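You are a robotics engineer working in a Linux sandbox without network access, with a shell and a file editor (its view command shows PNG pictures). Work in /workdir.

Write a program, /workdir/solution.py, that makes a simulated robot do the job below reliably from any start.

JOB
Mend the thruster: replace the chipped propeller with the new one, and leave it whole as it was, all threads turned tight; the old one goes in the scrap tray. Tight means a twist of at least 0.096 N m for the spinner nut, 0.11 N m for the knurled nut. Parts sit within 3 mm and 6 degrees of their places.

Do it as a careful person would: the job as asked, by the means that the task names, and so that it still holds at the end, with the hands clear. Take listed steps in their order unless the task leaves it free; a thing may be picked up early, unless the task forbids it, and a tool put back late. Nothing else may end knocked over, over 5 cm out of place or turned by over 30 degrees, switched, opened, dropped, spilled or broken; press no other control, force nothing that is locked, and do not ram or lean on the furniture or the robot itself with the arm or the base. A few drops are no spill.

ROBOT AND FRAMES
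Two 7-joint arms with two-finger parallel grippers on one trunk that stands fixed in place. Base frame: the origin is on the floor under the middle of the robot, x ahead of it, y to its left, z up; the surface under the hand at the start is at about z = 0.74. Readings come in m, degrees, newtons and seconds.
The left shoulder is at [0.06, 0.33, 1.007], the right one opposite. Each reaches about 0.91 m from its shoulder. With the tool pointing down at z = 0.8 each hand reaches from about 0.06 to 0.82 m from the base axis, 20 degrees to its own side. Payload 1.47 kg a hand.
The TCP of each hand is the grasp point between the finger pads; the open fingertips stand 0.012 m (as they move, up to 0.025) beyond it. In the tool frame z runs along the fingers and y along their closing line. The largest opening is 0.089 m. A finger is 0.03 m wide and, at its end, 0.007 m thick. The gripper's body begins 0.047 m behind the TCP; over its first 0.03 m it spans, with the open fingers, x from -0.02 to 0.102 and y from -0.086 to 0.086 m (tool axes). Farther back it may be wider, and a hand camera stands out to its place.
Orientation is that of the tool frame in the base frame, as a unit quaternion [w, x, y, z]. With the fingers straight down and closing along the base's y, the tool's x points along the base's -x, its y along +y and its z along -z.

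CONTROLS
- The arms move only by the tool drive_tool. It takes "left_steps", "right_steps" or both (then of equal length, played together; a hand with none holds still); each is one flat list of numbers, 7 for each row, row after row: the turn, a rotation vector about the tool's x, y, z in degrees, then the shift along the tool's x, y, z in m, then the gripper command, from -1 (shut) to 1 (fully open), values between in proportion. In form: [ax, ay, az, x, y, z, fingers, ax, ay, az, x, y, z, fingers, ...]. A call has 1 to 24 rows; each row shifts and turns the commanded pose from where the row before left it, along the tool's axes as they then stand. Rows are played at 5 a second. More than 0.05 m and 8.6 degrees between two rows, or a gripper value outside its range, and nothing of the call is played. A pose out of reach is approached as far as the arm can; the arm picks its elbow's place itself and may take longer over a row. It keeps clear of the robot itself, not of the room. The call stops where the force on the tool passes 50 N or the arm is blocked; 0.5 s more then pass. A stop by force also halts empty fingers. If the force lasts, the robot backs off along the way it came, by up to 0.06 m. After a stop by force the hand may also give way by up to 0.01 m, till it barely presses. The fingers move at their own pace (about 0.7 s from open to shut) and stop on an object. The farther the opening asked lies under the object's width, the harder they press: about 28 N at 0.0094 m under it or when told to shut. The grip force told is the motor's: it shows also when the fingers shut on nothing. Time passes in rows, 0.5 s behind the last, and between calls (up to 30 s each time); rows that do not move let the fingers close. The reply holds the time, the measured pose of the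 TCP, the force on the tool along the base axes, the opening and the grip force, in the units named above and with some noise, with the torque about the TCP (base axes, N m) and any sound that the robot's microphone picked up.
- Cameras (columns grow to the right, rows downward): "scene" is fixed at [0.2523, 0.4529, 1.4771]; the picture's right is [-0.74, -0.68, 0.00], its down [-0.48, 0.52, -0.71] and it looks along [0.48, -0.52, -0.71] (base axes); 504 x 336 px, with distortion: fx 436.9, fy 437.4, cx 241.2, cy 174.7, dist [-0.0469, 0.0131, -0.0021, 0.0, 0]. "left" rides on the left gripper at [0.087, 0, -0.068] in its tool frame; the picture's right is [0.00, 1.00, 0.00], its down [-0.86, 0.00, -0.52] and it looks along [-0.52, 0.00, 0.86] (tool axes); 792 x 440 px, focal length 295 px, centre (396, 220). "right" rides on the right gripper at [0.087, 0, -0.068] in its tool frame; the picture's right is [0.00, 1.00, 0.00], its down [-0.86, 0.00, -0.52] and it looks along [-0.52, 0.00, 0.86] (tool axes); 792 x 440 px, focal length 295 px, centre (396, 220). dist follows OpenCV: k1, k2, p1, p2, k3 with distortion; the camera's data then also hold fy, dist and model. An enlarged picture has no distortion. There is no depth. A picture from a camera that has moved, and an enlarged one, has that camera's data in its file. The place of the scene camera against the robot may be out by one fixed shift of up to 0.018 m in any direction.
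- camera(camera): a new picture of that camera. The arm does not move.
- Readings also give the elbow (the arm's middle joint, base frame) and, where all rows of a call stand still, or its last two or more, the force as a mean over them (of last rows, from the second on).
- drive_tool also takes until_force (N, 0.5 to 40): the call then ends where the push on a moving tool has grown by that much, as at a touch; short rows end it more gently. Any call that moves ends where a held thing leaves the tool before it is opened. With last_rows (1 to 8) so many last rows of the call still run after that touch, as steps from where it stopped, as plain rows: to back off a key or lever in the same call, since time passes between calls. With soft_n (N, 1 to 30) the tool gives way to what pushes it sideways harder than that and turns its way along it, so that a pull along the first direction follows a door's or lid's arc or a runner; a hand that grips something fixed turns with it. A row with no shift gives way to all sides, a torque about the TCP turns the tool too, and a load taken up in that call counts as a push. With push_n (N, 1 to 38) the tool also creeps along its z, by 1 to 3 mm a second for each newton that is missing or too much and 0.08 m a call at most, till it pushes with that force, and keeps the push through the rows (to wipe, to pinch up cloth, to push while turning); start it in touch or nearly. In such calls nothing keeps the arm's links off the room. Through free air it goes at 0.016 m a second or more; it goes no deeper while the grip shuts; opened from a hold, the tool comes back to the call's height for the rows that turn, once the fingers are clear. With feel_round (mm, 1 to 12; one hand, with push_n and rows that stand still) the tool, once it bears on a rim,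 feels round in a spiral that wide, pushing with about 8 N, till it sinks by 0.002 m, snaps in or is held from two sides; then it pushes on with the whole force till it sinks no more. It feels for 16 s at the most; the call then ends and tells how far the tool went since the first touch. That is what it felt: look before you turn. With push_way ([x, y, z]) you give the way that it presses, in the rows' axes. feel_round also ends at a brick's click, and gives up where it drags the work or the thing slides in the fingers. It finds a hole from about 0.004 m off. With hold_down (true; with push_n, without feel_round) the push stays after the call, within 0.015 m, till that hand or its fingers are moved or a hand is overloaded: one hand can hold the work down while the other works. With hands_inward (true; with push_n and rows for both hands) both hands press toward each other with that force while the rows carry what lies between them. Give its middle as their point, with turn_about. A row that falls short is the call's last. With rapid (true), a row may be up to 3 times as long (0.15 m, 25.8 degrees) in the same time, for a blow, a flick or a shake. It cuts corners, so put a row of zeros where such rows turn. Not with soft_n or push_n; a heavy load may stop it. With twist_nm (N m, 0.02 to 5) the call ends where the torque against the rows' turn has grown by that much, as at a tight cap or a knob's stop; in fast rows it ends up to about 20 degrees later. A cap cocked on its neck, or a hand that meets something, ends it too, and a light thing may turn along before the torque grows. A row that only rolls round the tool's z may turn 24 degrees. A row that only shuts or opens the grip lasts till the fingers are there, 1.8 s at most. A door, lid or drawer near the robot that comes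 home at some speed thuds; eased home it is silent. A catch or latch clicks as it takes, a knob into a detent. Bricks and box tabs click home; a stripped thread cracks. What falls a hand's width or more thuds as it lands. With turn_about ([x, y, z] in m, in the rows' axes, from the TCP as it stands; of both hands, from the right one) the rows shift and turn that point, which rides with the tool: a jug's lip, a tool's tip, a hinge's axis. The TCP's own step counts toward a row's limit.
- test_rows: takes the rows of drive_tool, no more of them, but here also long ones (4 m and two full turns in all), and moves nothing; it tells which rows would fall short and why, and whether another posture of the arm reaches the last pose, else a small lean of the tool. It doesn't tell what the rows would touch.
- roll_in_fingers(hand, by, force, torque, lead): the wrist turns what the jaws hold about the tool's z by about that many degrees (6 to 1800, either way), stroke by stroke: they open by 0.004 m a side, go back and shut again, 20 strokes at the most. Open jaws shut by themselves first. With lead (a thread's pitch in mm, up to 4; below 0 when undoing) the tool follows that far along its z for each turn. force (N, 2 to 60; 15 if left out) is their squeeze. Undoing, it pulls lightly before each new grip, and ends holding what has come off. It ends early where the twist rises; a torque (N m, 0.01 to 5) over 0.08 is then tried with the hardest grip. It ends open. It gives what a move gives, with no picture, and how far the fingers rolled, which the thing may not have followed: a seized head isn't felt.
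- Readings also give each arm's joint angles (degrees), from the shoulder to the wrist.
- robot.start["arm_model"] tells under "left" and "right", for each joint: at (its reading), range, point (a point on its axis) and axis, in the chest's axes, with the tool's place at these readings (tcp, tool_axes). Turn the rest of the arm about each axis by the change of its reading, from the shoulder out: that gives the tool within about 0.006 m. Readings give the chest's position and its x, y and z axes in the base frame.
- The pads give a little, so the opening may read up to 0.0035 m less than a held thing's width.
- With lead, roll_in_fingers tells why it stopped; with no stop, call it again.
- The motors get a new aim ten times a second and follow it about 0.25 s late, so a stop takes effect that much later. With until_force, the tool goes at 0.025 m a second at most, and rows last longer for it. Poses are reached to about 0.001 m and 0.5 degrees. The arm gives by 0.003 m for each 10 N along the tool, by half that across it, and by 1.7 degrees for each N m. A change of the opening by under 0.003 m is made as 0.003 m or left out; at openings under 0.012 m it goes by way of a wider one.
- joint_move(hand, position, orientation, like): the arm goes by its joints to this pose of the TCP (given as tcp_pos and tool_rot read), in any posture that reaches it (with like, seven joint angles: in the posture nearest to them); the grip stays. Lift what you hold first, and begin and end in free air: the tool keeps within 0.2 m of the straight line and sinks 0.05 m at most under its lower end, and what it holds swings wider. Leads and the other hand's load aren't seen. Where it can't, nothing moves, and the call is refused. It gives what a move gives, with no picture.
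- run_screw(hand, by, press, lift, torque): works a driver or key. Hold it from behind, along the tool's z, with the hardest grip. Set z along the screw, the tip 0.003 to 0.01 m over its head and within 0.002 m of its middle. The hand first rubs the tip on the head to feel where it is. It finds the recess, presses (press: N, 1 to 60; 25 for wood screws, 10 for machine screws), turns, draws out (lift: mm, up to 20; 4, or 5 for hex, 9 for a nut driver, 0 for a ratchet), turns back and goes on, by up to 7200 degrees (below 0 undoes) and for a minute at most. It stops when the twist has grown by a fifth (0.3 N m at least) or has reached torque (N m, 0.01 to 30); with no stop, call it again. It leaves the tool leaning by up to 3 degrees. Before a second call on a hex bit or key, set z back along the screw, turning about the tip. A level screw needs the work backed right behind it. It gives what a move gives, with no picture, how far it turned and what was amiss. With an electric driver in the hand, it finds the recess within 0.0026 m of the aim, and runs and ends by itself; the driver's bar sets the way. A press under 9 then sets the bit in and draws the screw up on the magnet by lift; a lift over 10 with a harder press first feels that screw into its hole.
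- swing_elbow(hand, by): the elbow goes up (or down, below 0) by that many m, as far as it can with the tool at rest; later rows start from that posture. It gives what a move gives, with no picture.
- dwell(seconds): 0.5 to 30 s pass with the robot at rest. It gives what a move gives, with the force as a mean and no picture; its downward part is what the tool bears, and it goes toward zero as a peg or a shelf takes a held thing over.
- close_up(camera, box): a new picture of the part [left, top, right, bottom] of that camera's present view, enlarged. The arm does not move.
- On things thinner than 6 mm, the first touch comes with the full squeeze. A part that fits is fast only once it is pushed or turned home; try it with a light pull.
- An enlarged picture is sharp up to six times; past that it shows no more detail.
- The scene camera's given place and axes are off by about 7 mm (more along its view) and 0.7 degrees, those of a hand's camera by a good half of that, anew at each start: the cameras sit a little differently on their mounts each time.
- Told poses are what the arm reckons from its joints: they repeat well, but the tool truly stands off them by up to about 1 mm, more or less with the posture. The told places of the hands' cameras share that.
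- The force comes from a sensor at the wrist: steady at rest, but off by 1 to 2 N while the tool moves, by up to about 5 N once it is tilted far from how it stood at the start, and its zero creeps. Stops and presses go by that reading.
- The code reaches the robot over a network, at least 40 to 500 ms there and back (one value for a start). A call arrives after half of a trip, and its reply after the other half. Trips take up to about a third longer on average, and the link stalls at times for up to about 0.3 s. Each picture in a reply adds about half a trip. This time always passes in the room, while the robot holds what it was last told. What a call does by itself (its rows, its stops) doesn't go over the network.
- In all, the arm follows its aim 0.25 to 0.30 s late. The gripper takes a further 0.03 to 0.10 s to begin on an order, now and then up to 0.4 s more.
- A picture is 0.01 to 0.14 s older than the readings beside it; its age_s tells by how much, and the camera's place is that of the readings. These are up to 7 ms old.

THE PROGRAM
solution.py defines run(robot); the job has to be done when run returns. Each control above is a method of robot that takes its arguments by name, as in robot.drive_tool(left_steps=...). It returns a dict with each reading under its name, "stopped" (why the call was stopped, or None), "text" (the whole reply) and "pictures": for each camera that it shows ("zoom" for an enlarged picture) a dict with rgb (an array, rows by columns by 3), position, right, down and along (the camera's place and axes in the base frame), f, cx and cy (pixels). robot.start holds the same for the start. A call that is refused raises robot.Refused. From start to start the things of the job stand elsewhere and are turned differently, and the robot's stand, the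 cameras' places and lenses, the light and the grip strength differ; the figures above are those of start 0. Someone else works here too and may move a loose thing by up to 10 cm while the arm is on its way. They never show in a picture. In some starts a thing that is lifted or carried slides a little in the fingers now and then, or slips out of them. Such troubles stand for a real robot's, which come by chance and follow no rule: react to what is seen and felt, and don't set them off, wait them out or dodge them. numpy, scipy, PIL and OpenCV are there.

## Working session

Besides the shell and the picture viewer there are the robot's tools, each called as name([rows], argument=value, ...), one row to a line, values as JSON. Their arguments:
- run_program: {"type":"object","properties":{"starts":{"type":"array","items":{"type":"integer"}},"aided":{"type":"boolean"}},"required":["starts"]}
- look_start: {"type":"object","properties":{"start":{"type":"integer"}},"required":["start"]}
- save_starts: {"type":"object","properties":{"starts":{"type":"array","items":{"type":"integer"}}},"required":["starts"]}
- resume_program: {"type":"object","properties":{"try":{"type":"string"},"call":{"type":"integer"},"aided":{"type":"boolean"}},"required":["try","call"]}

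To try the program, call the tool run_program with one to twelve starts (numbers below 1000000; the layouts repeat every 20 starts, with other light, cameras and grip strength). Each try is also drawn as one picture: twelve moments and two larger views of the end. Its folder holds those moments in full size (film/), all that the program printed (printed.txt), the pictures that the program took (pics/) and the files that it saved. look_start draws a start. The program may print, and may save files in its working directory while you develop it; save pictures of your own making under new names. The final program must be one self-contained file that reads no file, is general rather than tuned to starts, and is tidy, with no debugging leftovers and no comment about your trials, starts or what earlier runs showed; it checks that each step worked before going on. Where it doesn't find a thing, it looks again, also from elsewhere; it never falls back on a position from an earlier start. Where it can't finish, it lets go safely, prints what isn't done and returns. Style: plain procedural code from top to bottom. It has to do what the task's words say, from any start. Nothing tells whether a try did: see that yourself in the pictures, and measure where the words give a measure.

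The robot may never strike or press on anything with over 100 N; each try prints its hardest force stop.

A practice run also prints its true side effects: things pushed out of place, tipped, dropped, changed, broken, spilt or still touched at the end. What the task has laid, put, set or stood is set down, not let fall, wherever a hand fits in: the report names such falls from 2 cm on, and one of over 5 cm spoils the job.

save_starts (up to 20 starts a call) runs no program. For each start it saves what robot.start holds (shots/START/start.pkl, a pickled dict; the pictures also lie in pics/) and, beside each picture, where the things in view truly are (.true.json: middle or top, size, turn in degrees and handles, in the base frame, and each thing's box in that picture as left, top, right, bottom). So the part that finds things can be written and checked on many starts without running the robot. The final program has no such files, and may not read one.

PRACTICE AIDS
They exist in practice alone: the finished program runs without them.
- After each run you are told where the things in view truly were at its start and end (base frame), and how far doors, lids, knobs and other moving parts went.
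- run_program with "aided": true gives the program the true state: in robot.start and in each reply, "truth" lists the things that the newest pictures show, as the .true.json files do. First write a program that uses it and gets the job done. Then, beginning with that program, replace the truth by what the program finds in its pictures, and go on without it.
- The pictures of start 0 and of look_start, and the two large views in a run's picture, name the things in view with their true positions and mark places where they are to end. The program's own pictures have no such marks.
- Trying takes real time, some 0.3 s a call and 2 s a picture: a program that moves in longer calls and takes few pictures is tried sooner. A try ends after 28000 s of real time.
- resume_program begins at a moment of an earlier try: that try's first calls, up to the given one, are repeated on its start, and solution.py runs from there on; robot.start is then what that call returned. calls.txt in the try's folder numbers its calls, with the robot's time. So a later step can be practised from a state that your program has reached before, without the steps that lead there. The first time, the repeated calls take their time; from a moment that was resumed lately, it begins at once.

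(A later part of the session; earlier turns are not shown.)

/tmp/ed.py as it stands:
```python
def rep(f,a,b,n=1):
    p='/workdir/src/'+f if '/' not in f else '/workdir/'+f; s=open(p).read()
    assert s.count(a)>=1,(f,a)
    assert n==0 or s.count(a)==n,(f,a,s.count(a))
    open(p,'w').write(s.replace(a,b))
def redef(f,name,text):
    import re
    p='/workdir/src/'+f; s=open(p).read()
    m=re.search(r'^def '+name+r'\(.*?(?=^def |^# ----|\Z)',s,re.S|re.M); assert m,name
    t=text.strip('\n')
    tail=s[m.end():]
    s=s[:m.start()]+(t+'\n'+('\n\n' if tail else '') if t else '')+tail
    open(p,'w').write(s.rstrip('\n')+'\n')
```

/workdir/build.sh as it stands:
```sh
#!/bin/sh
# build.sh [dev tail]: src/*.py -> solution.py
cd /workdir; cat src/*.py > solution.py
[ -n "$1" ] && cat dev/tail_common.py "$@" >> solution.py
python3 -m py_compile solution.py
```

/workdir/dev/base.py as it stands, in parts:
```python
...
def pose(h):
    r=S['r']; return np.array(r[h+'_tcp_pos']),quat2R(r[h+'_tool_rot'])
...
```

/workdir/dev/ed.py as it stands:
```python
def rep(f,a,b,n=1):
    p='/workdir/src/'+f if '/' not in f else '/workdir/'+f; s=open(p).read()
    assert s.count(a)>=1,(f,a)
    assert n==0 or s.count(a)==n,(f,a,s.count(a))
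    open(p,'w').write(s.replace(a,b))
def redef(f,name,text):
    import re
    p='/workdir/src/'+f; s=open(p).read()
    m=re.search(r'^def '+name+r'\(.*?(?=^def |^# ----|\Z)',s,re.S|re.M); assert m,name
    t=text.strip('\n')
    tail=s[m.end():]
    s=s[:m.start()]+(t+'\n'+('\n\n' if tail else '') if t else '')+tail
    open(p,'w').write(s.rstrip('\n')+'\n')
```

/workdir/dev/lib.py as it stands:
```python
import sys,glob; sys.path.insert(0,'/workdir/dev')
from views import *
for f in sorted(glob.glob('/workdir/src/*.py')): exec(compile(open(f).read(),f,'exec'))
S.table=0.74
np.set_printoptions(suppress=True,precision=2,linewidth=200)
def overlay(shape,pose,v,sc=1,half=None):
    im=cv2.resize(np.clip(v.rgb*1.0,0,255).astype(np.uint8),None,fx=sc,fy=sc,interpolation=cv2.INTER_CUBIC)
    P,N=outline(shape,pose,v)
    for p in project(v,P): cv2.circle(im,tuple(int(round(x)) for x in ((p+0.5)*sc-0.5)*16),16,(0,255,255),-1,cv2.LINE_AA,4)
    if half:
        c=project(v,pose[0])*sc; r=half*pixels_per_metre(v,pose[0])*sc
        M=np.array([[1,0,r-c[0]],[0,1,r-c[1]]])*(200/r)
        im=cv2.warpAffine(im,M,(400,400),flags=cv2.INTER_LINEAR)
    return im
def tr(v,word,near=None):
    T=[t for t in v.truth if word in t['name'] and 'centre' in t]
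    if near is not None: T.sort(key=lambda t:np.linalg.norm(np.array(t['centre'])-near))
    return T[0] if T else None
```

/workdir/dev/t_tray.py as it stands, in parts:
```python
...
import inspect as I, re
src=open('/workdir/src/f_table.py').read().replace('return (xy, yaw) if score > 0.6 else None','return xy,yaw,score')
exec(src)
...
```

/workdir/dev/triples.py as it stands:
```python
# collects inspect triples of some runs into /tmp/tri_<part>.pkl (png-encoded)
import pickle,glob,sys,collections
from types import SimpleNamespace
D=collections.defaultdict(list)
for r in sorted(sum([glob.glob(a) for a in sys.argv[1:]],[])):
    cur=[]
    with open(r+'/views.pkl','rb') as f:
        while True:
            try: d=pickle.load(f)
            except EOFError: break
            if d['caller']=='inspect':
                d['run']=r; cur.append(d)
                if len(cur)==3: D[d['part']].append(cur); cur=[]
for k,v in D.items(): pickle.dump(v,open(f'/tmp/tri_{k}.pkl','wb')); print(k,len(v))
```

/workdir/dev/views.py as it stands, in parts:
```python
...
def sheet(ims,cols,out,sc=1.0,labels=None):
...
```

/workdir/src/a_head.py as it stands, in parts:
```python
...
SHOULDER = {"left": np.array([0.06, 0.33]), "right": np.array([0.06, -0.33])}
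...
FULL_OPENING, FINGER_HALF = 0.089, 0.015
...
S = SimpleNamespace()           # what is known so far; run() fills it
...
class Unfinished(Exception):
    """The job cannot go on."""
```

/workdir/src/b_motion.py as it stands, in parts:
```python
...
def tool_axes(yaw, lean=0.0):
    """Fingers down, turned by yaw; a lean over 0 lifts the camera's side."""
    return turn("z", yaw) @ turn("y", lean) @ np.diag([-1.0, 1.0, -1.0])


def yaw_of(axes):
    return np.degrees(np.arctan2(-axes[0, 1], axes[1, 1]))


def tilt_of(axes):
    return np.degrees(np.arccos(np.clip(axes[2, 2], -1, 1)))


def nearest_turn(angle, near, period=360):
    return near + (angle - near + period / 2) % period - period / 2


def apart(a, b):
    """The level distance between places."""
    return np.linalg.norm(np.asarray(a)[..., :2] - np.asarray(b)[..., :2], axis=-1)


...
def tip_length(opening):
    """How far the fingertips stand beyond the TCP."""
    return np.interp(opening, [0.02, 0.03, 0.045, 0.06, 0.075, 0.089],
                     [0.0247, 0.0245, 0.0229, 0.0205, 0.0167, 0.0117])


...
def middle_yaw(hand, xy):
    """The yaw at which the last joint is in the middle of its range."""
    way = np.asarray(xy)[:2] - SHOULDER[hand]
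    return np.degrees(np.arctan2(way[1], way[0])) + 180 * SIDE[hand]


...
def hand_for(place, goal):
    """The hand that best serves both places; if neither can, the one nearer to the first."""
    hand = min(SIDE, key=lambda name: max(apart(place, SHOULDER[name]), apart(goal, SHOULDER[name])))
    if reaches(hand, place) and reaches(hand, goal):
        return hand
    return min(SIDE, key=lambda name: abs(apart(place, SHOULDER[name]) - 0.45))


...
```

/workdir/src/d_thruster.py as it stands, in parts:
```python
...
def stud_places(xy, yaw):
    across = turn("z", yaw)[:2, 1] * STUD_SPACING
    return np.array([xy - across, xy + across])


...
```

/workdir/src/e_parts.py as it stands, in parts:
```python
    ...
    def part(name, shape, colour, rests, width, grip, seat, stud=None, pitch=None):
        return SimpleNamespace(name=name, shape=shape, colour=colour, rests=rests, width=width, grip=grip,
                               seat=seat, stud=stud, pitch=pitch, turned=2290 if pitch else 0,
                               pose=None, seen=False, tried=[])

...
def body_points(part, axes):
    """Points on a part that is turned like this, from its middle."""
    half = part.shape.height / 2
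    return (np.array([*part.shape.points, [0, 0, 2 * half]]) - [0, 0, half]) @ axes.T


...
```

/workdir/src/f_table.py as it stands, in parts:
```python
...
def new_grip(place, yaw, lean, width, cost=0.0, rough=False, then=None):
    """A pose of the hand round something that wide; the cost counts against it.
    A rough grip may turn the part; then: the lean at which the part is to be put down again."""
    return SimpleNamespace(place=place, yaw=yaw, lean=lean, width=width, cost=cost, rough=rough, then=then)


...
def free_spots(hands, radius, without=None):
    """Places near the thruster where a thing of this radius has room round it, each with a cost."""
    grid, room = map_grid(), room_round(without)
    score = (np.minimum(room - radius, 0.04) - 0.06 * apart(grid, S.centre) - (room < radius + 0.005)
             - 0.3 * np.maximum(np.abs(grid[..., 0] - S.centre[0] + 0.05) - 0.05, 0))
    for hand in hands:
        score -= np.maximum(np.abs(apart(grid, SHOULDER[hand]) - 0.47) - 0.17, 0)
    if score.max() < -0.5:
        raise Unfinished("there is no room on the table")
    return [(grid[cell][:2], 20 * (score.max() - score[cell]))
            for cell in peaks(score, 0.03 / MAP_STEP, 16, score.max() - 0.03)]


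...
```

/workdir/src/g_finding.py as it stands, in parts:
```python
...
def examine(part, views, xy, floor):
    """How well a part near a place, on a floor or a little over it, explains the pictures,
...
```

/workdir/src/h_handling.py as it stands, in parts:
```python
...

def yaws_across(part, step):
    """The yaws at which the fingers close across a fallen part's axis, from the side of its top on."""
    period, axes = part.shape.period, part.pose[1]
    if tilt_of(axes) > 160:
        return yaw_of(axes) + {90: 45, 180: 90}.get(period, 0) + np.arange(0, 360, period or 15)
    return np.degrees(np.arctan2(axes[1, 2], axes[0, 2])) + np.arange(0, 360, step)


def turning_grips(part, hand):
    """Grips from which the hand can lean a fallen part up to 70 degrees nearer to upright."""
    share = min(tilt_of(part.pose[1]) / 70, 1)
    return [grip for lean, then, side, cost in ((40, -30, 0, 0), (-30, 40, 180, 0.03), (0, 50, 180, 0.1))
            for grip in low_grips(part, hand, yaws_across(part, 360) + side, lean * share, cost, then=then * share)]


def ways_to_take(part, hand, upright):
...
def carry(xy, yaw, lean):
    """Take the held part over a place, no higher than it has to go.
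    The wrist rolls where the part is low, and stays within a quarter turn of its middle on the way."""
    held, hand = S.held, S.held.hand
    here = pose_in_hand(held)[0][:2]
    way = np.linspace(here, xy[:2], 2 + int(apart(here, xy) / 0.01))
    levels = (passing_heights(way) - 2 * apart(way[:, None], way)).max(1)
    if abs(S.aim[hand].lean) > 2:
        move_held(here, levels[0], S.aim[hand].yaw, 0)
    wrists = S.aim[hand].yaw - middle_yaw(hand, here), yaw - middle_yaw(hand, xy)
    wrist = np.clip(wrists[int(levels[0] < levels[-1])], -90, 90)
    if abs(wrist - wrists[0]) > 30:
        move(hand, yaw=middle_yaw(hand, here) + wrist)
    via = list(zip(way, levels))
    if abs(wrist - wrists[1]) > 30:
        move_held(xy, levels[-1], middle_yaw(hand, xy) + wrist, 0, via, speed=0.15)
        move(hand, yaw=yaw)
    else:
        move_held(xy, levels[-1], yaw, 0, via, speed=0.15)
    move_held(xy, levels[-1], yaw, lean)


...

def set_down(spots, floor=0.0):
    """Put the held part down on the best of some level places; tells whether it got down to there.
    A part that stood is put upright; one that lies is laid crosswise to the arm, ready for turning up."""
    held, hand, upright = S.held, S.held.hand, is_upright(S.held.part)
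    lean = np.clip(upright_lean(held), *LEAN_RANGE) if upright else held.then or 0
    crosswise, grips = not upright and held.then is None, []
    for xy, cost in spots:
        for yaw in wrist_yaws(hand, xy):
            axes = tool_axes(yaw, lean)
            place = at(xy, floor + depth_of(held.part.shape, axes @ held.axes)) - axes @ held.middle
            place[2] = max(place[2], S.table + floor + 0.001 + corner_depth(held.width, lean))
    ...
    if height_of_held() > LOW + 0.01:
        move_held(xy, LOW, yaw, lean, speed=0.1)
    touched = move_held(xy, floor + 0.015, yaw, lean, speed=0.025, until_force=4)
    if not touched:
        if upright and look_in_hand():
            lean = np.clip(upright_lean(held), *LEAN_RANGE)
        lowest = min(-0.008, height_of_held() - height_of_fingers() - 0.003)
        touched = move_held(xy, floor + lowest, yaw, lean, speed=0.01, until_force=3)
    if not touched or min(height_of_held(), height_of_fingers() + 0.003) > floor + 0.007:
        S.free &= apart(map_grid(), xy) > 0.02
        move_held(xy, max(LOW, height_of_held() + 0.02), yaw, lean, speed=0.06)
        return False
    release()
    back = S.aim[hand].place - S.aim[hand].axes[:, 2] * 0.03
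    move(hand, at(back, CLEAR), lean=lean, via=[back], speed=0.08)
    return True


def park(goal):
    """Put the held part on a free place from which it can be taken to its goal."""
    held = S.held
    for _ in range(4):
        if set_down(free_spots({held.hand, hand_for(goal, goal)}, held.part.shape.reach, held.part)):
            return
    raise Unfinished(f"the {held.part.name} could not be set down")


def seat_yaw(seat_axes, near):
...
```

```bash
cd /workdir && python3 - <<'E'
exec(open('dev/ed.py').read())
rep('f_table.py','''    for hand in hands:
        score -= np.maximum(np.abs(apart(grid, SHOULDER[hand]) - 0.47) - 0.17, 0)
''','''    for hand in hands:
        score -= np.maximum(np.abs(apart(grid, SHOULDER[hand]) - 0.47) - 0.17, 0)
    if without and without.stud is not None:        # a nut is not to be carried across the open nozzle
        stud = stud_places(S.centre, S.heading)[without.stud]
        score -= 0.6 * np.maximum(apart(grid, stud) - apart(grid, S.centre), 0)
''')
redef('h_handling.py','yaws_across','''def grips_beside_ears(part, hand, yaws, lean, cost, **kind):
    """Grips round the foot of the fallen nozzle that leave its ears beside the fingers."""
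    middle, axes = part.pose
    foot, grips = middle - 0.009 * axes[:, 2], []
    for yaw in yaws:
        tool = tool_axes(yaw, lean)
        x, y, z = ((middle + body_points(part, axes) - foot) @ tool).T
        if np.abs(y[(np.abs(x) < FINGER_HALF + 0.005) & (z < 0.014)]).max() < part.shape.radius + 0.004:
            place = foot + tool[:, 2] * (0.009 - tip_length(part.width))
            grips.append(new_grip(place, nearest_turn(yaw, middle_yaw(hand, middle)), lean, part.width, cost, **kind))
    return grips


def yaws_across(part, step):
    """The yaws at which the fingers close across a fallen part's axis, from the side of its top on."""
    period, axes = part.shape.period, part.pose[1]
    if tilt_of(axes) > 160:
        return yaw_of(axes) + 45 * (period == 90) + np.arange(0, 360, period or 15)
    return np.degrees(np.arctan2(axes[1, 2], axes[0, 2])) + np.arange(0, 360, step)
''')
redef('h_handling.py','turning_grips','''def turning_grips(part, hand):
    """Grips from which the hand can lean a fallen part up to 70 degrees nearer to upright."""
    share = min(tilt_of(part.pose[1]) / 70, 1)
    grips = grips_beside_ears if part.shape.period == 180 else low_grips
    return [grip for lean, then, side, cost in ((40, -30, 0, 0), (-30, 40, 180, 0.03), (0, 50, 180, 0.1))
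            for grip in grips(part, hand, yaws_across(part, 360) + side, lean * share, cost, then=then * share)]
''')
rep('h_handling.py','def set_down(spots, floor=0.0):','def set_down(spots, floor=0.0, play=0.007):')
rep('h_handling.py','''    """Put the held part down on the best of some level places; tells whether it got down to there.
''','''    """Put the held part down on the best of some level places; tells whether it got down to there, within the play.
''')
rep('h_handling.py','> floor + 0.007:','> floor + play:')
rep('h_handling.py','S.aim[hand].axes[:, 2] * 0.03','S.aim[hand].axes[:, 2] * 0.045')
redef('h_handling.py','park','''def park(goal):
    """Put the held part on a free place from which it can be taken to its goal.
    If it touches early at place after place, it hangs lower in the fingers than it seemed."""
    held = S.held
    for play in (0.007, 0.007, 0.05, 0.05):
        if set_down(free_spots({held.hand, hand_for(goal, goal)}, held.part.shape.reach, held.part), play=play):
            return
    raise Unfinished(f"the {held.part.name} could not be set down")
''')
rep('h_handling.py','via, speed=0.15)','via, speed=0.1)',2)
E
cat /tmp/o2.txt /tmp/o0.txt
```

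```text
nozzle 01216/333 0.74 e1 t5/5 11s | 0122/104 0.80 e1 t11/11 12s | 0122/113 0.62 e1 t147/147 13s | 01333/298 0.72 e2 t12/12 12s | 01336/157 0.58 e1 t90/90 10s | 018100/92 0.61 e1 t165/165 12s | 018104/31 0.68 e2 t16/17 11s | 018108/90 0.53 e0 t90/90 27s | 018108/93 0.58 e1 t90/90 10s | 018108/96 0.58 e1 t91/90 10s | 018108/108 0.54 e1 t89/90 23s | 018108/111 0.56 e1 t90/90 10s | 01213/290 0.78 e1 t0/0 11s | 01213/299 0.77 e1 t0/0 11s | 01216/324 0.79 e1 t0/0 12s | 0127/166 0.77 e1 t0/0 11s | 0127/175 0.77 e1 t0/0 11s | 01327/117 0.81 e2 t0/0 11s | 01327/120 0.77 e2 t0/0 11s | 01327/124 0.79 e2 t0/0 12s | 018100/43 0.60 e1 t0/0 11s | 018100/83 0.74 e1 t0/0 12s | 018102/43 0.79 e1 t0/0 11s | 018102/101 0.80 e1 t0/0 12s | neg 0.08 | neg 0.00 | neg 0.11 | neg 0.24 | neg 0.07 | neg 0.00 | neg 0.14 | neg 0.31 | neg 0.09 | neg 0.23 | neg 0.00 | neg 0.06
chipped propeller 018100/57 0.66 e2 t1/0 10s | 018102/54 0.66 e1 t0/0 9s | 018106/53 0.68 e1 t0/0 8s | 018108/47 0.62 e1 t1/0 9s | 018108/59 0.62 e1 t0/0 10s | 018108/66 0.62 e1 t0/0 10s | neg 0.00 | neg 0.00 | neg 0.00
knurled nut 01216/104 0.70 e1 t90/90 8s | 01216/107 0.70 e1 t90/90 9s | 0122/69 0.74 e1 t90/90 9s | 0122/72 0.74 e1 t90/90 9s | 0122/81 0.66 e0 t87/90 9s | 0122/84 0.70 e1 t88/90 8s | 0127/116 0.71 e1 t179/180 7s | 0127/119 0.67 e1 t90/90 8s | 0127/122 0.70 e1 t90/90 9s | 0127/134 0.70 e1 t90/90 8s | 0127/149 0.68 e1 t90/90 8s | 0127/152 0.64 e1 t88/90 8s | 01322/126 0.70 e1 t90/90 8s | 01322/129 0.73 e1 t90/90 8s | 01322/141 0.73 e1 t90/90 6s | 01322/144 0.73 e0 t90/90 7s | 01322/153 0.74 e1 t90/90 8s | 01327/113 0.70 e2 t90/90 9s | 01333/78 0.64 e1 t178/180 8s | 01333/81 0.69 e1 t91/90 9s | 01333/84 0.68 e2 t91/90 9s | 01333/99 0.66 e2 t88/90 9s | 01333/102 0.43 e4 t23/90 12s | 01336/81 0.73 e1 t179/180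 7s | neg 0.15 | neg 0.09 | neg 0.34 | neg 0.29 | neg 0.20 | neg 0.34 | neg 0.74 | neg 0.28 | neg 0.40 | neg 0.37 | neg 0.30 | neg 0.33
```

```bash
cd /workdir && tail -n 2 /tmp/o0.txt
```

```text
spinner nut 01213/350 0.69 e1 t87/88 8s | 01213/353 0.69 e1 t88/88 8s | 01213/452 0.68 e1 t99/102 8s | 01213/464 0.68 e1 t87/88 8s | 01213/470 0.66 e0 t87/88 7s | 0122/215 0.71 e2 t54/55 8s | 0127/185 0.69 e1 t87/85 7s | 01322/388 0.67 e1 t89/89 8s | 01322/394 0.71 e1 t90/89 8s | 01322/397 0.68 e1 t89/89 7s | 01322/409 0.69 e1 t89/88 7s | 01327/134 0.66 e1 t91/89 8s | 01327/143 0.66 e1 t91/89 8s | 01327/146 0.72 e1 t90/89 8s | 01327/164 0.70 e2 t88/88 7s | 01327/182 0.67 e1 t89/88 8s | 01327/185 0.68 e2 t89/88 6s | 01327/188 0.69 e2 t89/88 6s | 01327/197 0.67 e1 t88/89 6s | 01327/206 0.70 e1 t90/88 6s | 01327/212 0.66 e1 t89/89 6s | 01327/215 0.67 e2 t88/89 6s | 01327/221 0.70 e2 t89/90 6s | 01327/224 0.69 e2 t87/89 6s | neg 0.30 | neg 0.38 | neg 0.29 | neg 0.34 | neg 0.30 | neg 0.39 | neg 0.37 | neg 0.36 | neg 0.43 | neg 0.00 | neg 0.32 | neg 0.33
new propeller 01216/50 0.60 e1 t179/180 6s | 01322/53 0.59 e1 t123/123 7s | 01322/56 0.60 e0 t123/123 9s | 01322/68 0.65 e1 t179/180 6s | 01322/71 0.67 e1 t179/180 6s | 01322/74 0.63 e1 t123/123 6s | 01327/74 0.62 e2 t122/123 7s | 01327/77 0.65 e3 t122/123 7s | 01327/95 0.59 e2 t122/123 7s | 01327/98 0.63 e3 t123/123 6s | neg 0.00 | neg 0.00 | neg 0.00 | neg 0.25 | neg 0.30
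```

```bash
cd /workdir && cat > /tmp/t3.py <<'E'
src=open('/workdir/dev/t_tri.py').read().split('out=[]')[0]
import sys; sys.argv=['','0','24']; exec(src)
ims=[]
for tri,t in (neg[6],pos[22]):
    V=[SimpleNamespace(**{**d,'rgb':cv2.imdecode(d['rgb'],1).astype(np.float32)}) for d in tri]; S.table=V[0].table
    s,p=examine(part,V,V[0].point[:2],V[0].floors[0]); print(V[0].run,V[0].n,s,p[0],[(q['name'],q['centre']) for q in V[0].truth if 'knurled' in q['name']])
    ims+=[overlay(part.shape,p,v,1,0.035) for v in V]
sheet(ims,6,'/tmp/a.png',0.55)
E
python3 /tmp/t3.py
```

```text
runs/013_start36 141 0.7439419760198334 [0.38 0.07 0.75] []
runs/013_start33 102 0.4291618509856763 [ 0.42 -0.02  0.75] [('knurled nut', [0.485, 0.076, 0.836]), ('knurled nut', [0.419, -0.026, 0.754])]
```

View /tmp/a.png

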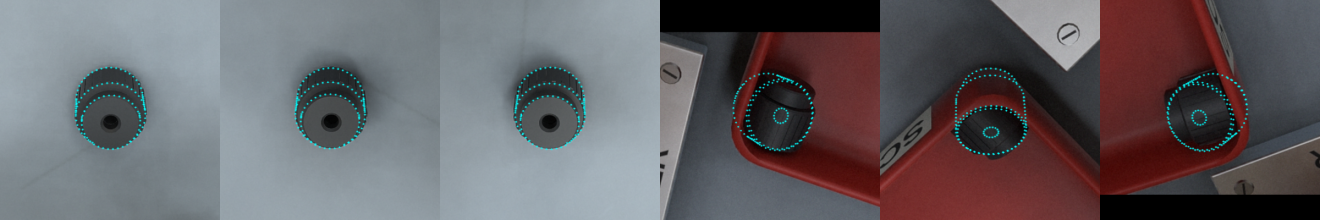

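```bash
cd /workdir && ./build.sh dev/tail_slip.py; rm -f runs/00[0-9]_*/views.pkl runs/01[5-7]_*/views.pkl; df -h /workdir | tail -1
```

```text
/dev/vda        252G  9.1G   73G  12% /
```

run_program(starts=[100,101,103,104,105,107,108,109,110,111], aided=true)

```text
start 100: the program ran to its end; ended at 2503 s after 1245 calls; force stops 0; side effects: none; picture: runs/019_start100/film.png
truly, at the start (base frame, m): new propeller middle [0.664, 0.131, 0.753], turned -85.0 degrees; propeller nozzle middle [0.535, 0.03, 0.808], turned -90.0 degrees; spinner nut middle [0.535, 0.03, 0.834], turned -90.0 degrees; knurled nut middle [0.535, 0.076, 0.836], turned -90.0 degrees; knurled nut middle [0.535, -0.016, 0.836], turned -90.0 degrees; chipped propeller middle [0.535, 0.03, 0.809], turned -90.0 degrees; scrap top [0.547, -0.093, 0.744], turned -176.0 degrees; scrap tray middle [0.547, -0.093, 0.755], turned -176.0 degrees; cell tester middle [0.491, -0.313, 0.772], turned -76.0 degrees; grease pot middle [0.423, -0.313, 0.763], turned -83.0 degrees; shaft oiler middle [0.355, -0.312, 0.781], turned -97.0 degrees; receiver battery middle [0.559, -0.313, 0.768], turned -104.0 degrees; spares case middle [0.627, -0.312, 0.763], turned -90.0 degrees; green plug middle [0.411, 0.381, 0.746], turned -179.0 degrees
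truly, at the end (base frame, m): new propeller middle [0.535, 0.03, 0.809], turned -88.0 degrees; propeller nozzle middle [0.536, 0.029, 0.808], turned -90.0 degrees; spinner nut middle [0.535, 0.03, 0.834], turned -45.0 degrees; knurled nut middle [0.535, 0.076, 0.836], turned 15.0 degrees; knurled nut middle [0.535, -0.016, 0.836], turned 28.0 degrees; chipped propeller middle [0.547, -0.093, 0.757], turned 169.0 degrees; scrap top [0.547, -0.093, 0.744], turned -176.0 degrees; shaft oiler middle [0.355, -0.312, 0.781], turned -97.0 degrees; yellow plug middle [0.351, 0.448, 0.747], turned -179.0 degrees; green plug middle [0.411, 0.381, 0.746], turned -179.0 degrees; grease pot middle [0.423, -0.313, 0.763], turned -83.0 degrees; cell tester middle [0.491, -0.313, 0.772], turned -76.0 degrees; pond caddy middle [0.445, -0.512, 0.755], turned -90.0 degrees; red plug middle [0.469, 0.538, 0.747], turned -1.0 degrees; blue plug middle [0.531, 0.391, 0.746], turned -179.0 degrees; receiver battery middle [0.559, -0.313, 0.768], turned -104.0 degrees
own drop nozzle 603.4
own drop spinner nut 755.6
own drop spinner nut 1148.9
own drop spinner nut 1256.8
own drop spinner nut 1365.3
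own drop nozzle 1831.1
The thruster is mended.

start 101: the program ran to its end; ended at 3056 s after 1704 calls; force stops 0; side effects: none; picture: runs/019_start101/film.png
truly, at the start (base frame, m): new propeller middle [0.479, -0.014, 0.753], turned 108.0 degrees; propeller nozzle middle [0.535, -0.12, 0.808], turned -90.0 degrees; spinner nut middle [0.535, -0.12, 0.834], turned -90.0 degrees; knurled nut middle [0.535, -0.074, 0.836], turned -90.0 degrees; knurled nut middle [0.535, -0.166, 0.836], turned -90.0 degrees; chipped propeller middle [0.535, -0.12, 0.809], turned -90.0 degrees; scrap top [0.555, -0.29, 0.744], turned -90.0 degrees; shaft oiler middle [0.355, -0.462, 0.781], turned -97.0 degrees; grease pot middle [0.423, -0.463, 0.763], turned -83.0 degrees; cell tester middle [0.491, -0.463, 0.772], turned -76.0 degrees; receiver battery middle [0.559, -0.463, 0.768], turned -104.0 degrees; scrap tray middle [0.555, -0.29, 0.755], turned -90.0 degrees; green plug middle [0.411, 0.231, 0.746], turned -179.0 degrees; blue plug middle [0.531, 0.241, 0.746], turned -179.0 degrees; spares case middle [0.627, -0.462, 0.763], turned -90.0 degrees; leaflet middle [0.752, -0.079, 0.873], turned -82.0 degrees
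truly, at the end (base frame, m): new propeller middle [0.535, -0.12, 0.809], turned 89.0 degrees; propeller nozzle middle [0.535, -0.12, 0.808], turned -90.0 degrees; spinner nut middle [0.535, -0.12, 0.834], turned -146.0 degrees; knurled nut middle [0.535, -0.074, 0.836], turned 19.0 degrees; knurled nut middle [0.535, -0.166, 0.836], turned 15.0 degrees; chipped propeller middle [0.553, -0.288, 0.757], turned -152.0 degrees; scrap top [0.555, -0.29, 0.744], turned -90.0 degrees; shaft oiler middle [0.355, -0.462, 0.781], turned -97.0 degrees; grease pot middle [0.423, -0.463, 0.763], turned -83.0 degrees; yellow plug middle [0.351, 0.298, 0.747], turned -179.0 degrees; cell tester middle [0.491, -0.463, 0.772], turned -76.0 degrees; red plug middle [0.469, 0.388, 0.747], turned -1.0 degrees; green plug middle [0.411, 0.231, 0.746], turned -179.0 degrees; receiver battery middle [0.559, -0.463, 0.768], turned -104.0 degrees; scrap tray middle [0.555, -0.29, 0.755], turned -90.0 degrees; blue plug middle [0.531, 0.241, 0.746], turned -179.0 degrees
own drop knurled nut 307.0
own drop nozzle 826.2
own drop nozzle 959.8
own drop spinner nut 1114.9
own drop knurled nut 1756.0
own drop knurled nut 2033.9
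The thruster is mended.

start 103: the program ran to its end; ended at 1784 s after 987 calls; force stops 0; side effects: nd prop old was dropped, not set down; picture: runs/019_start103/film.png
truly, at the start (base frame, m): new propeller middle [0.582, 0.063, 0.753], turned -25.0 degrees; propeller nozzle middle [0.485, -0.02, 0.808], turned -90.0 degrees; spinner nut middle [0.485, -0.02, 0.834], turned -90.0 degrees; knurled nut middle [0.485, 0.026, 0.836], turned -90.0 degrees; knurled nut middle [0.485, -0.066, 0.836], turned -90.0 degrees; chipped propeller middle [0.485, -0.02, 0.809], turned -90.0 degrees; scrap top [0.476, -0.142, 0.744], turned -6.0 degrees; scrap tray middle [0.476, -0.142, 0.755], turned -6.0 degrees; cell tester middle [0.441, -0.362, 0.772], turned -76.0 degrees; receiver battery middle [0.509, -0.362, 0.768], turned -104.0 degrees; grease pot middle [0.373, -0.362, 0.763], turned -83.0 degrees; shaft oiler middle [0.305, -0.362, 0.781], turned -97.0 degrees; spares case middle [0.577, -0.362, 0.763], turned -90.0 degrees; green plug middle [0.361, 0.331, 0.746], turned -179.0 degrees; leaflet middle [0.746, -0.057, 0.873], turned -88.0 degrees; blue plug middle [0.481, 0.341, 0.746], turned -179.0 degrees
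truly, at the end (base frame, m): new propeller middle [0.485, -0.02, 0.809], turned 5.0 degrees; propeller nozzle middle [0.486, -0.02, 0.808], turned -90.0 degrees; spinner nut middle [0.485, -0.02, 0.834], turned -119.0 degrees; knurled nut middle [0.485, 0.026, 0.836], turned -136.0 degrees; knurled nut middle [0.485, -0.066, 0.836], turned -4.0 degrees; chipped propeller middle [0.444, -0.155, 0.757], turned -86.0 degrees; scrap top [0.442, -0.154, 0.744], turned 6.0 degrees; shaft oiler middle [0.305, -0.362, 0.781], turned -97.0 degrees; grease pot middle [0.373, -0.362, 0.763], turned -83.0 degrees; cell tester middle [0.441, -0.362, 0.772], turned -76.0 degrees; yellow plug middle [0.301, 0.398, 0.747], turned -179.0 degrees; green plug middle [0.361, 0.331, 0.746], turned -179.0 degrees; red plug middle [0.419, 0.488, 0.747], turned -1.0 degrees; receiver battery middle [0.509, -0.362, 0.768], turned -104.0 degrees; blue plug middle [0.481, 0.341, 0.746], turned -179.0 degrees; pond caddy middle [0.395, -0.562, 0.755], turned -90.0 degrees
own drop knurled nut 431.6
own drop chipped propeller 636.4
own drop new propeller 819.5
own drop spinner nut 990.6
The thruster is mended.

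start 104: the program ran to its end; ended at 2519 s after 1398 calls; force stops 0; side effects: none; picture: runs/019_start104/film.png
truly, at the start (base frame, m): new propeller middle [0.412, 0.028, 0.753], turned 11.0 degrees; propeller nozzle middle [0.485, 0.08, 0.808], turned -90.0 degrees; spinner nut middle [0.485, 0.08, 0.834], turned -90.0 degrees; knurled nut middle [0.485, 0.126, 0.836], turned -90.0 degrees; knurled nut middle [0.485, 0.034, 0.836], turned -90.0 degrees; chipped propeller middle [0.485, 0.08, 0.809], turned -90.0 degrees; scrap top [0.505, -0.09, 0.744], turned -90.0 degrees; cell tester middle [0.441, -0.262, 0.772], turned -76.0 degrees; grease pot middle [0.373, -0.262, 0.763], turned -83.0 degrees; shaft oiler middle [0.305, -0.262, 0.781], turned -97.0 degrees; scrap tray middle [0.505, -0.09, 0.755], turned -90.0 degrees; receiver battery middle [0.509, -0.262, 0.768], turned -104.0 degrees; spares case middle [0.577, -0.262, 0.763], turned -90.0 degrees; green plug middle [0.361, 0.431, 0.746], turned -179.0 degrees
truly, at the end (base frame, m): new propeller middle [0.485, 0.08, 0.809], turned 92.0 degrees; propeller nozzle middle [0.486, 0.08, 0.808], turned -90.0 degrees; spinner nut middle [0.485, 0.08, 0.834], turned 66.0 degrees; knurled nut middle [0.485, 0.126, 0.836], turned 7.0 degrees; knurled nut middle [0.485, 0.034, 0.836], turned 0.0 degrees; chipped propeller middle [0.505, -0.088, 0.757], turned -117.0 degrees; scrap top [0.505, -0.09, 0.744], turned -90.0 degrees; green plug middle [0.361, 0.431, 0.746], turned -179.0 degrees; shaft oiler middle [0.305, -0.262, 0.781], turned -97.0 degrees; pond caddy middle [0.395, -0.462, 0.755], turned -90.0 degrees; yellow plug middle [0.301, 0.498, 0.747], turned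 -179.0 degrees; grease pot middle [0.373, -0.262, 0.763], turned -83.0 degrees; cell tester middle [0.441, -0.262, 0.772], turned -76.0 degrees; blue plug middle [0.481, 0.441, 0.746], turned -179.0 degrees; red plug middle [0.419, 0.588, 0.747], turned -1.0 degrees; spares case middle [0.577, -0.262, 0.763], turned -90.0 degrees
own drop nozzle 391.4
own drop nozzle 420.4
own drop nozzle 581.8
own drop spinner nut 1088.4
own drop spinner nut 1691.0
own drop spinner nut 1810.6
The thruster is mended.

start 105: the program ran to its end; ended at 2922 s after 1375 calls; force stops 0; side effects: none; picture: runs/019_start105/film.png
truly, at the start (base frame, m): new propeller middle [0.376, 0.115, 0.753], turned -87.0 degrees; propeller nozzle middle [0.535, 0.03, 0.808], turned -90.0 degrees; spinner nut middle [0.535, 0.03, 0.834], turned -90.0 degrees; knurled nut middle [0.535, 0.076, 0.836], turned -90.0 degrees; knurled nut middle [0.535, -0.016, 0.836], turned -90.0 degrees; chipped propeller middle [0.535, 0.03, 0.809], turned -90.0 degrees; scrap top [0.501, -0.11, 0.744], turned -154.0 degrees; shaft oiler middle [0.355, -0.312, 0.781], turned -97.0 degrees; scrap tray middle [0.501, -0.11, 0.755], turned -154.0 degrees; grease pot middle [0.423, -0.313, 0.763], turned -83.0 degrees; cell tester middle [0.491, -0.313, 0.772], turned -76.0 degrees; receiver battery middle [0.559, -0.313, 0.768], turned -104.0 degrees; green plug middle [0.411, 0.381, 0.746], turned -179.0 degrees
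truly, at the end (base frame, m): new propeller middle [0.535, 0.03, 0.809], turned -88.0 degrees; propeller nozzle middle [0.536, 0.029, 0.808], turned -90.0 degrees; spinner nut middle [0.535, 0.03, 0.834], turned -116.0 degrees; knurled nut middle [0.535, 0.076, 0.836], turned 114.0 degrees; knurled nut middle [0.535, -0.016, 0.836], turned -19.0 degrees; chipped propeller middle [0.522, -0.093, 0.757], turned 170.0 degrees; scrap top [0.521, -0.102, 0.744], turned -158.0 degrees; shaft oiler middle [0.355, -0.312, 0.781], turned -97.0 degrees; yellow plug middle [0.351, 0.448, 0.747], turned -179.0 degrees; green plug middle [0.411, 0.381, 0.746], turned -179.0 degrees; grease pot middle [0.423, -0.313, 0.763], turned -83.0 degrees; cell tester middle [0.491, -0.313, 0.772], turned -76.0 degrees; pond caddy middle [0.445, -0.512, 0.755], turned -90.0 degrees; red plug middle [0.469, 0.538, 0.747], turned -1.0 degrees; blue plug middle [0.531, 0.391, 0.746], turned -179.0 degrees; receiver battery middle [0.559, -0.313, 0.768], turned -104.0 degrees
own drop knurled nut 461.8
own drop spinner nut 762.4
own drop chipped propeller 1080.4
own drop chipped propeller 1298.9
own drop spinner nut 1558.3
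own drop knurled nut 2683.0
The thruster is mended.

start 107: the program ran to its end; ended at 7601 s after 3998 calls; force stops 0; side effects: none; picture: runs/019_start107/film.png
truly, at the start (base frame, m): new propeller middle [0.653, 0.246, 0.753], turned -1.0 degrees; propeller nozzle middle [0.535, 0.03, 0.808], turned -90.0 degrees; spinner nut middle [0.535, 0.03, 0.834], turned -90.0 degrees; knurled nut middle [0.535, 0.076, 0.836], turned -90.0 degrees; knurled nut middle [0.535, -0.016, 0.836], turned -90.0 degrees; chipped propeller middle [0.535, 0.03, 0.809], turned -90.0 degrees; scrap top [0.513, -0.102, 0.744], turned 154.0 degrees; scrap tray middle [0.513, -0.102, 0.755], turned 154.0 degrees; cell tester middle [0.491, -0.313, 0.772], turned -76.0 degrees; grease pot middle [0.423, -0.313, 0.763], turned -83.0 degrees; shaft oiler middle [0.355, -0.312, 0.781], turned -97.0 degrees; receiver battery middle [0.559, -0.313, 0.768], turned -104.0 degrees; green plug middle [0.411, 0.381, 0.746], turned -179.0 degrees; spares case middle [0.627, -0.312, 0.763], turned -90.0 degrees; blue plug middle [0.531, 0.391, 0.746], turned -179.0 degrees; yellow plug middle [0.351, 0.448, 0.747], turned -179.0 degrees
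truly, at the end (base frame, m): new propeller middle [0.535, 0.03, 0.809], turned 1.0 degrees; propeller nozzle middle [0.536, 0.029, 0.808], turned -90.0 degrees; spinner nut middle [0.535, 0.03, 0.834], turned -29.0 degrees; knurled nut middle [0.469, 0.17, 0.749], turned 62.0 degrees; knurled nut middle [0.192, 0.028, 0.056], turned 90.0 degrees; chipped propeller middle [0.52, -0.103, 0.757], turned -144.0 degrees; scrap top [0.522, -0.103, 0.744], turned 155.0 degrees; shaft oiler middle [0.355, -0.312, 0.781], turned -97.0 degrees; yellow plug middle [0.351, 0.448, 0.747], turned -179.0 degrees; grease pot middle [0.423, -0.313, 0.763], turned -83.0 degrees; green plug middle [0.411, 0.381, 0.746], turned -179.0 degrees; pond caddy middle [0.445, -0.512, 0.755], turned -90.0 degrees; red plug middle [0.469, 0.538, 0.747], turned -1.0 degrees; blue plug middle [0.531, 0.391, 0.746], turned -179.0 degrees; spares case middle [0.627, -0.312, 0.763], turned -90.0 degrees
own drop knurled nut 605.3
own drop nozzle 1526.1
own drop spinner nut 1648.1
own drop new propeller 2031.3
Stopped: the knurled nut was not found. Not done: fit the knurled nut, fit the knurled nut, check on the chipped propeller

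start 108: the program ran to its end; ended at 1518 s after 882 calls; force stops 0; side effects: none; picture: runs/019_start108/film.png
truly, at the start (base frame, m): new propeller middle [0.451, 0.102, 0.753], turned -149.0 degrees; propeller nozzle middle [0.535, 0.03, 0.808], turned -90.0 degrees; spinner nut middle [0.535, 0.03, 0.834], turned -90.0 degrees; knurled nut middle [0.535, 0.076, 0.836], turned -90.0 degrees; knurled nut middle [0.535, -0.016, 0.836], turned -90.0 degrees; chipped propeller middle [0.535, 0.03, 0.809], turned -90.0 degrees; scrap top [0.555, -0.14, 0.744], turned -90.0 degrees; green plug middle [0.411, 0.381, 0.746], turned -179.0 degrees; blue plug middle [0.531, 0.391, 0.746], turned -179.0 degrees; shaft oiler middle [0.355, -0.312, 0.781], turned -97.0 degrees; yellow plug middle [0.351, 0.448, 0.747], turned -179.0 degrees; grease pot middle [0.423, -0.312, 0.763], turned -83.0 degrees; cell tester middle [0.491, -0.312, 0.772], turned -76.0 degrees; scrap tray middle [0.555, -0.14, 0.755], turned -90.0 degrees; receiver battery middle [0.559, -0.312, 0.768], turned -104.0 degrees; leaflet middle [0.788, 0.072, 0.873], turned -85.0 degrees
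truly, at the end (base frame, m): new propeller middle [0.535, 0.03, 0.809], turned -2.0 degrees; propeller nozzle middle [0.536, 0.031, 0.808], turned 90.0 degrees; spinner nut middle [0.535, 0.03, 0.834], turned 59.0 degrees; knurled nut middle [0.535, 0.076, 0.836], turned 5.0 degrees; knurled nut middle [0.535, -0.016, 0.836], turned 22.0 degrees; chipped propeller middle [0.556, -0.153, 0.757], turned -117.0 degrees; scrap top [0.555, -0.153, 0.744], turned -86.0 degrees; shaft oiler middle [0.355, -0.312, 0.781], turned -97.0 degrees; yellow plug middle [0.351, 0.448, 0.747], turned -179.0 degrees; green plug middle [0.411, 0.381, 0.746], turned -179.0 degrees; grease pot middle [0.423, -0.312, 0.763], turned -83.0 degrees; pond caddy middle [0.445, -0.512, 0.755], turned -90.0 degrees; red plug middle [0.469, 0.538, 0.747], turned -1.0 degrees; blue plug middle [0.531, 0.391, 0.746], turned -179.0 degrees; receiver battery middle [0.559, -0.312, 0.768], turned -104.0 degrees; spares case middle [0.627, -0.312, 0.763], turned -90.0 degrees
own drop nozzle 409.5
own drop chipped propeller 606.0
own drop chipped propeller 660.9
The thruster is mended.

start 109: the program ran to its end; ended at 1488 s after 853 calls; force stops 0; side effects: none; picture: runs/019_start109/film.png
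truly, at the start (base frame, m): new propeller middle [0.547, 0.128, 0.753], turned -123.0 degrees; propeller nozzle middle [0.485, -0.02, 0.808], turned -90.0 degrees; spinner nut middle [0.485, -0.02, 0.834], turned -90.0 degrees; knurled nut middle [0.485, 0.026, 0.836], turned -90.0 degrees; knurled nut middle [0.485, -0.066, 0.836], turned -90.0 degrees; chipped propeller middle [0.485, -0.02, 0.809], turned -90.0 degrees; scrap top [0.529, -0.146, 0.744], turned -153.0 degrees; scrap tray middle [0.529, -0.146, 0.755], turned -153.0 degrees; cell tester middle [0.441, -0.362, 0.772], turned -76.0 degrees; receiver battery middle [0.509, -0.362, 0.768], turned -104.0 degrees; grease pot middle [0.373, -0.362, 0.763], turned -83.0 degrees; shaft oiler middle [0.305, -0.362, 0.781], turned -97.0 degrees; spares case middle [0.577, -0.362, 0.763], turned -90.0 degrees; leaflet middle [0.745, 0.03, 0.873], turned -94.0 degrees; green plug middle [0.361, 0.331, 0.746], turned -179.0 degrees; blue plug middle [0.481, 0.341, 0.746], turned -179.0 degrees
truly, at the end (base frame, m): new propeller middle [0.547, 0.128, 0.753], turned -123.0 degrees; propeller nozzle middle [0.391, -0.203, 0.758], turned -167.0 degrees; spinner nut middle [0.377, 0.013, 0.752], turned 74.0 degrees; knurled nut middle [0.422, 0.12, 0.749], turned 68.0 degrees; knurled nut middle [0.391, -0.106, 0.75], turned 56.0 degrees; chipped propeller middle [0.554, -0.106, 0.757], turned -17.0 degrees; scrap top [0.544, -0.141, 0.744], turned -156.0 degrees; shaft oiler middle [0.305, -0.362, 0.781], turned -97.0 degrees; grease pot middle [0.373, -0.362, 0.763], turned -83.0 degrees; cell tester middle [0.441, -0.362, 0.772], turned -76.0 degrees; yellow plug middle [0.301, 0.398, 0.747], turned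 -179.0 degrees; green plug middle [0.361, 0.331, 0.746], turned -179.0 degrees; red plug middle [0.419, 0.488, 0.747], turned -1.0 degrees; receiver battery middle [0.509, -0.362, 0.768], turned -104.0 degrees; blue plug middle [0.481, 0.341, 0.746], turned -179.0 degrees; pond caddy middle [0.395, -0.562, 0.755], turned -90.0 degrees
own drop knurled nut 353.8
own drop spinner nut 652.9
own drop chipped propeller 702.5
own drop chipped propeller 829.8
own drop chipped propeller 911.1
Stopped: the chipped propeller could not be picked up. Not done: scrap the chipped propeller, fit the new propeller, fit the spinner nut, fit the nozzle, fit the knurled nut, fit the knurled nut, check on the chipped propeller

start 110: the program ran to its end; ended at 1884 s after 990 calls; force stops 0; side effects: none; picture: runs/019_start110/film.png
truly, at the start (base frame, m): new propeller middle [0.519, 0.064, 0.753], turned -71.0 degrees; propeller nozzle middle [0.585, -0.02, 0.808], turned -90.0 degrees; spinner nut middle [0.585, -0.02, 0.834], turned -90.0 degrees; knurled nut middle [0.585, 0.026, 0.836], turned -90.0 degrees; knurled nut middle [0.585, -0.066, 0.836], turned -90.0 degrees; chipped propeller middle [0.585, -0.02, 0.809], turned -90.0 degrees; scrap top [0.649, -0.142, 0.744], turned 16.0 degrees; green plug middle [0.461, 0.331, 0.746], turned -179.0 degrees; blue plug middle [0.581, 0.341, 0.746], turned -179.0 degrees; yellow plug middle [0.401, 0.398, 0.747], turned -179.0 degrees; shaft oiler middle [0.405, -0.362, 0.781], turned -97.0 degrees; grease pot middle [0.473, -0.362, 0.763], turned -83.0 degrees; cell tester middle [0.541, -0.362, 0.772], turned -76.0 degrees; red plug middle [0.519, 0.488, 0.747], turned -1.0 degrees; scrap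 tray middle [0.649, -0.142, 0.755], turned 16.0 degrees
truly, at the end (base frame, m): new propeller middle [0.585, -0.019, 0.809], turned 1.0 degrees; propeller nozzle middle [0.585, -0.021, 0.808], turned -90.0 degrees; spinner nut middle [0.585, -0.02, 0.834], turned 52.0 degrees; knurled nut middle [0.585, 0.026, 0.836], turned 5.0 degrees; knurled nut middle [0.585, -0.066, 0.836], turned 27.0 degrees; chipped propeller middle [0.648, -0.139, 0.757], turned 78.0 degrees; scrap top [0.649, -0.142, 0.744], turned 16.0 degrees; shaft oiler middle [0.405, -0.362, 0.781], turned -97.0 degrees; yellow plug middle [0.401, 0.398, 0.747], turned -179.0 degrees; grease pot middle [0.473, -0.362, 0.763], turned -83.0 degrees; green plug middle [0.461, 0.331, 0.746], turned -179.0 degrees; red plug middle [0.519, 0.488, 0.747], turned -1.0 degrees; pond caddy middle [0.495, -0.562, 0.755], turned -90.0 degrees; blue plug middle [0.581, 0.341, 0.746], turned -179.0 degrees; spares case middle [0.677, -0.362, 0.763], turned -90.0 degrees
own drop knurled nut 314.1
own drop nozzle 482.7
own drop nozzle 522.5
own drop chipped propeller 787.1
own drop new propeller 990.9
own drop new propeller 1110.6
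The thruster is mended.

start 111: the program ran to its end; ended at 2385 s after 1390 calls; force stops 0; side effects: none; picture: runs/019_start111/film.png
truly, at the start (base frame, m): new propeller middle [0.539, 0.148, 0.754], turned -107.0 degrees; propeller nozzle middle [0.485, 0.08, 0.808], turned -90.0 degrees; spinner nut middle [0.485, 0.08, 0.834], turned -90.0 degrees; knurled nut middle [0.485, 0.126, 0.836], turned -90.0 degrees; knurled nut middle [0.485, 0.034, 0.836], turned -90.0 degrees; chipped propeller middle [0.485, 0.08, 0.809], turned -90.0 degrees; scrap top [0.505, -0.09, 0.744], turned -90.0 degrees; green plug middle [0.361, 0.431, 0.746], turned -179.0 degrees; blue plug middle [0.481, 0.441, 0.746], turned -179.0 degrees; cell tester middle [0.441, -0.263, 0.772], turned -76.0 degrees; shaft oiler middle [0.305, -0.262, 0.781], turned -97.0 degrees; grease pot middle [0.373, -0.263, 0.763], turned -83.0 degrees; yellow plug middle [0.301, 0.498, 0.747], turned -179.0 degrees; scrap tray middle [0.505, -0.09, 0.755], turned -90.0 degrees; receiver battery middle [0.509, -0.263, 0.768], turned -104.0 degrees; leaflet middle [0.737, 0.136, 0.873], turned -75.0 degrees
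truly, at the end (base frame, m): new propeller middle [0.485, 0.08, 0.809], turned -179.0 degrees; propeller nozzle middle [0.29, 0.041, 0.769], turned -38.0 degrees; spinner nut middle [0.402, -0.035, 0.752], turned 154.0 degrees; knurled nut middle [0.42, 0.218, 0.749], turned 66.0 degrees; knurled nut middle [0.422, -0.018, 0.749], turned 17.0 degrees; chipped propeller middle [0.506, -0.088, 0.757], turned -122.0 degrees; scrap top [0.505, -0.09, 0.744], turned -90.0 degrees; green plug middle [0.361, 0.431, 0.746], turned -179.0 degrees; shaft oiler middle [0.305, -0.262, 0.781], turned -97.0 degrees; pond caddy middle [0.395, -0.462, 0.755], turned -90.0 degrees; yellow plug middle [0.301, 0.498, 0.747], turned -179.0 degrees; grease pot middle [0.373, -0.263, 0.763], turned -83.0 degrees; cell tester middle [0.441, -0.263, 0.772], turned -76.0 degrees; blue plug middle [0.481, 0.441, 0.746], turned -179.0 degrees; red plug middle [0.419, 0.588, 0.747], turned -1.0 degrees; spares case middle [0.577, -0.262, 0.763], turned -90.0 degrees
own drop knurled nut 266.6
own drop nozzle 408.9
own drop spinner nut 614.2
own drop spinner nut 656.0
own drop spinner nut 1004.9
Stopped: the spinner nut was not found. Not done: fit the spinner nut, fit the nozzle, fit the knurled nut, fit the knurled nut, check on the chipped propeller
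```

```bash
cd /workdir; echo == 107; python3 dev/tr.py runs/019_start107 t600-1500 28; echo == 111;  python3 dev/tr.py runs/019_start111 5 12
```

```text
== 107
   g 421 -27 768 wr45 l0 w20.3 c0.00
@@ dropped knurled nut [0.4611, -0.0232, 0.8741]
set_down RAISED Slipped() #333
(24 x no) SEEN 0.46 576 -107 758 t71 err 41 -183 -78 t0
   g 469 171 769 wr15 l-0 w20.3 c0.00
== 111
@@ dropped spinner nut [0.414, -0.0182, 0.8339]
put_on RAISED Slipped() #588
(2 x no) unseen 0.68 402 -35 753 t1 err 0 0 1 t0
(4 x no) unseen 0.69 402 -35 753 t1 err 0 0 1 t0
```

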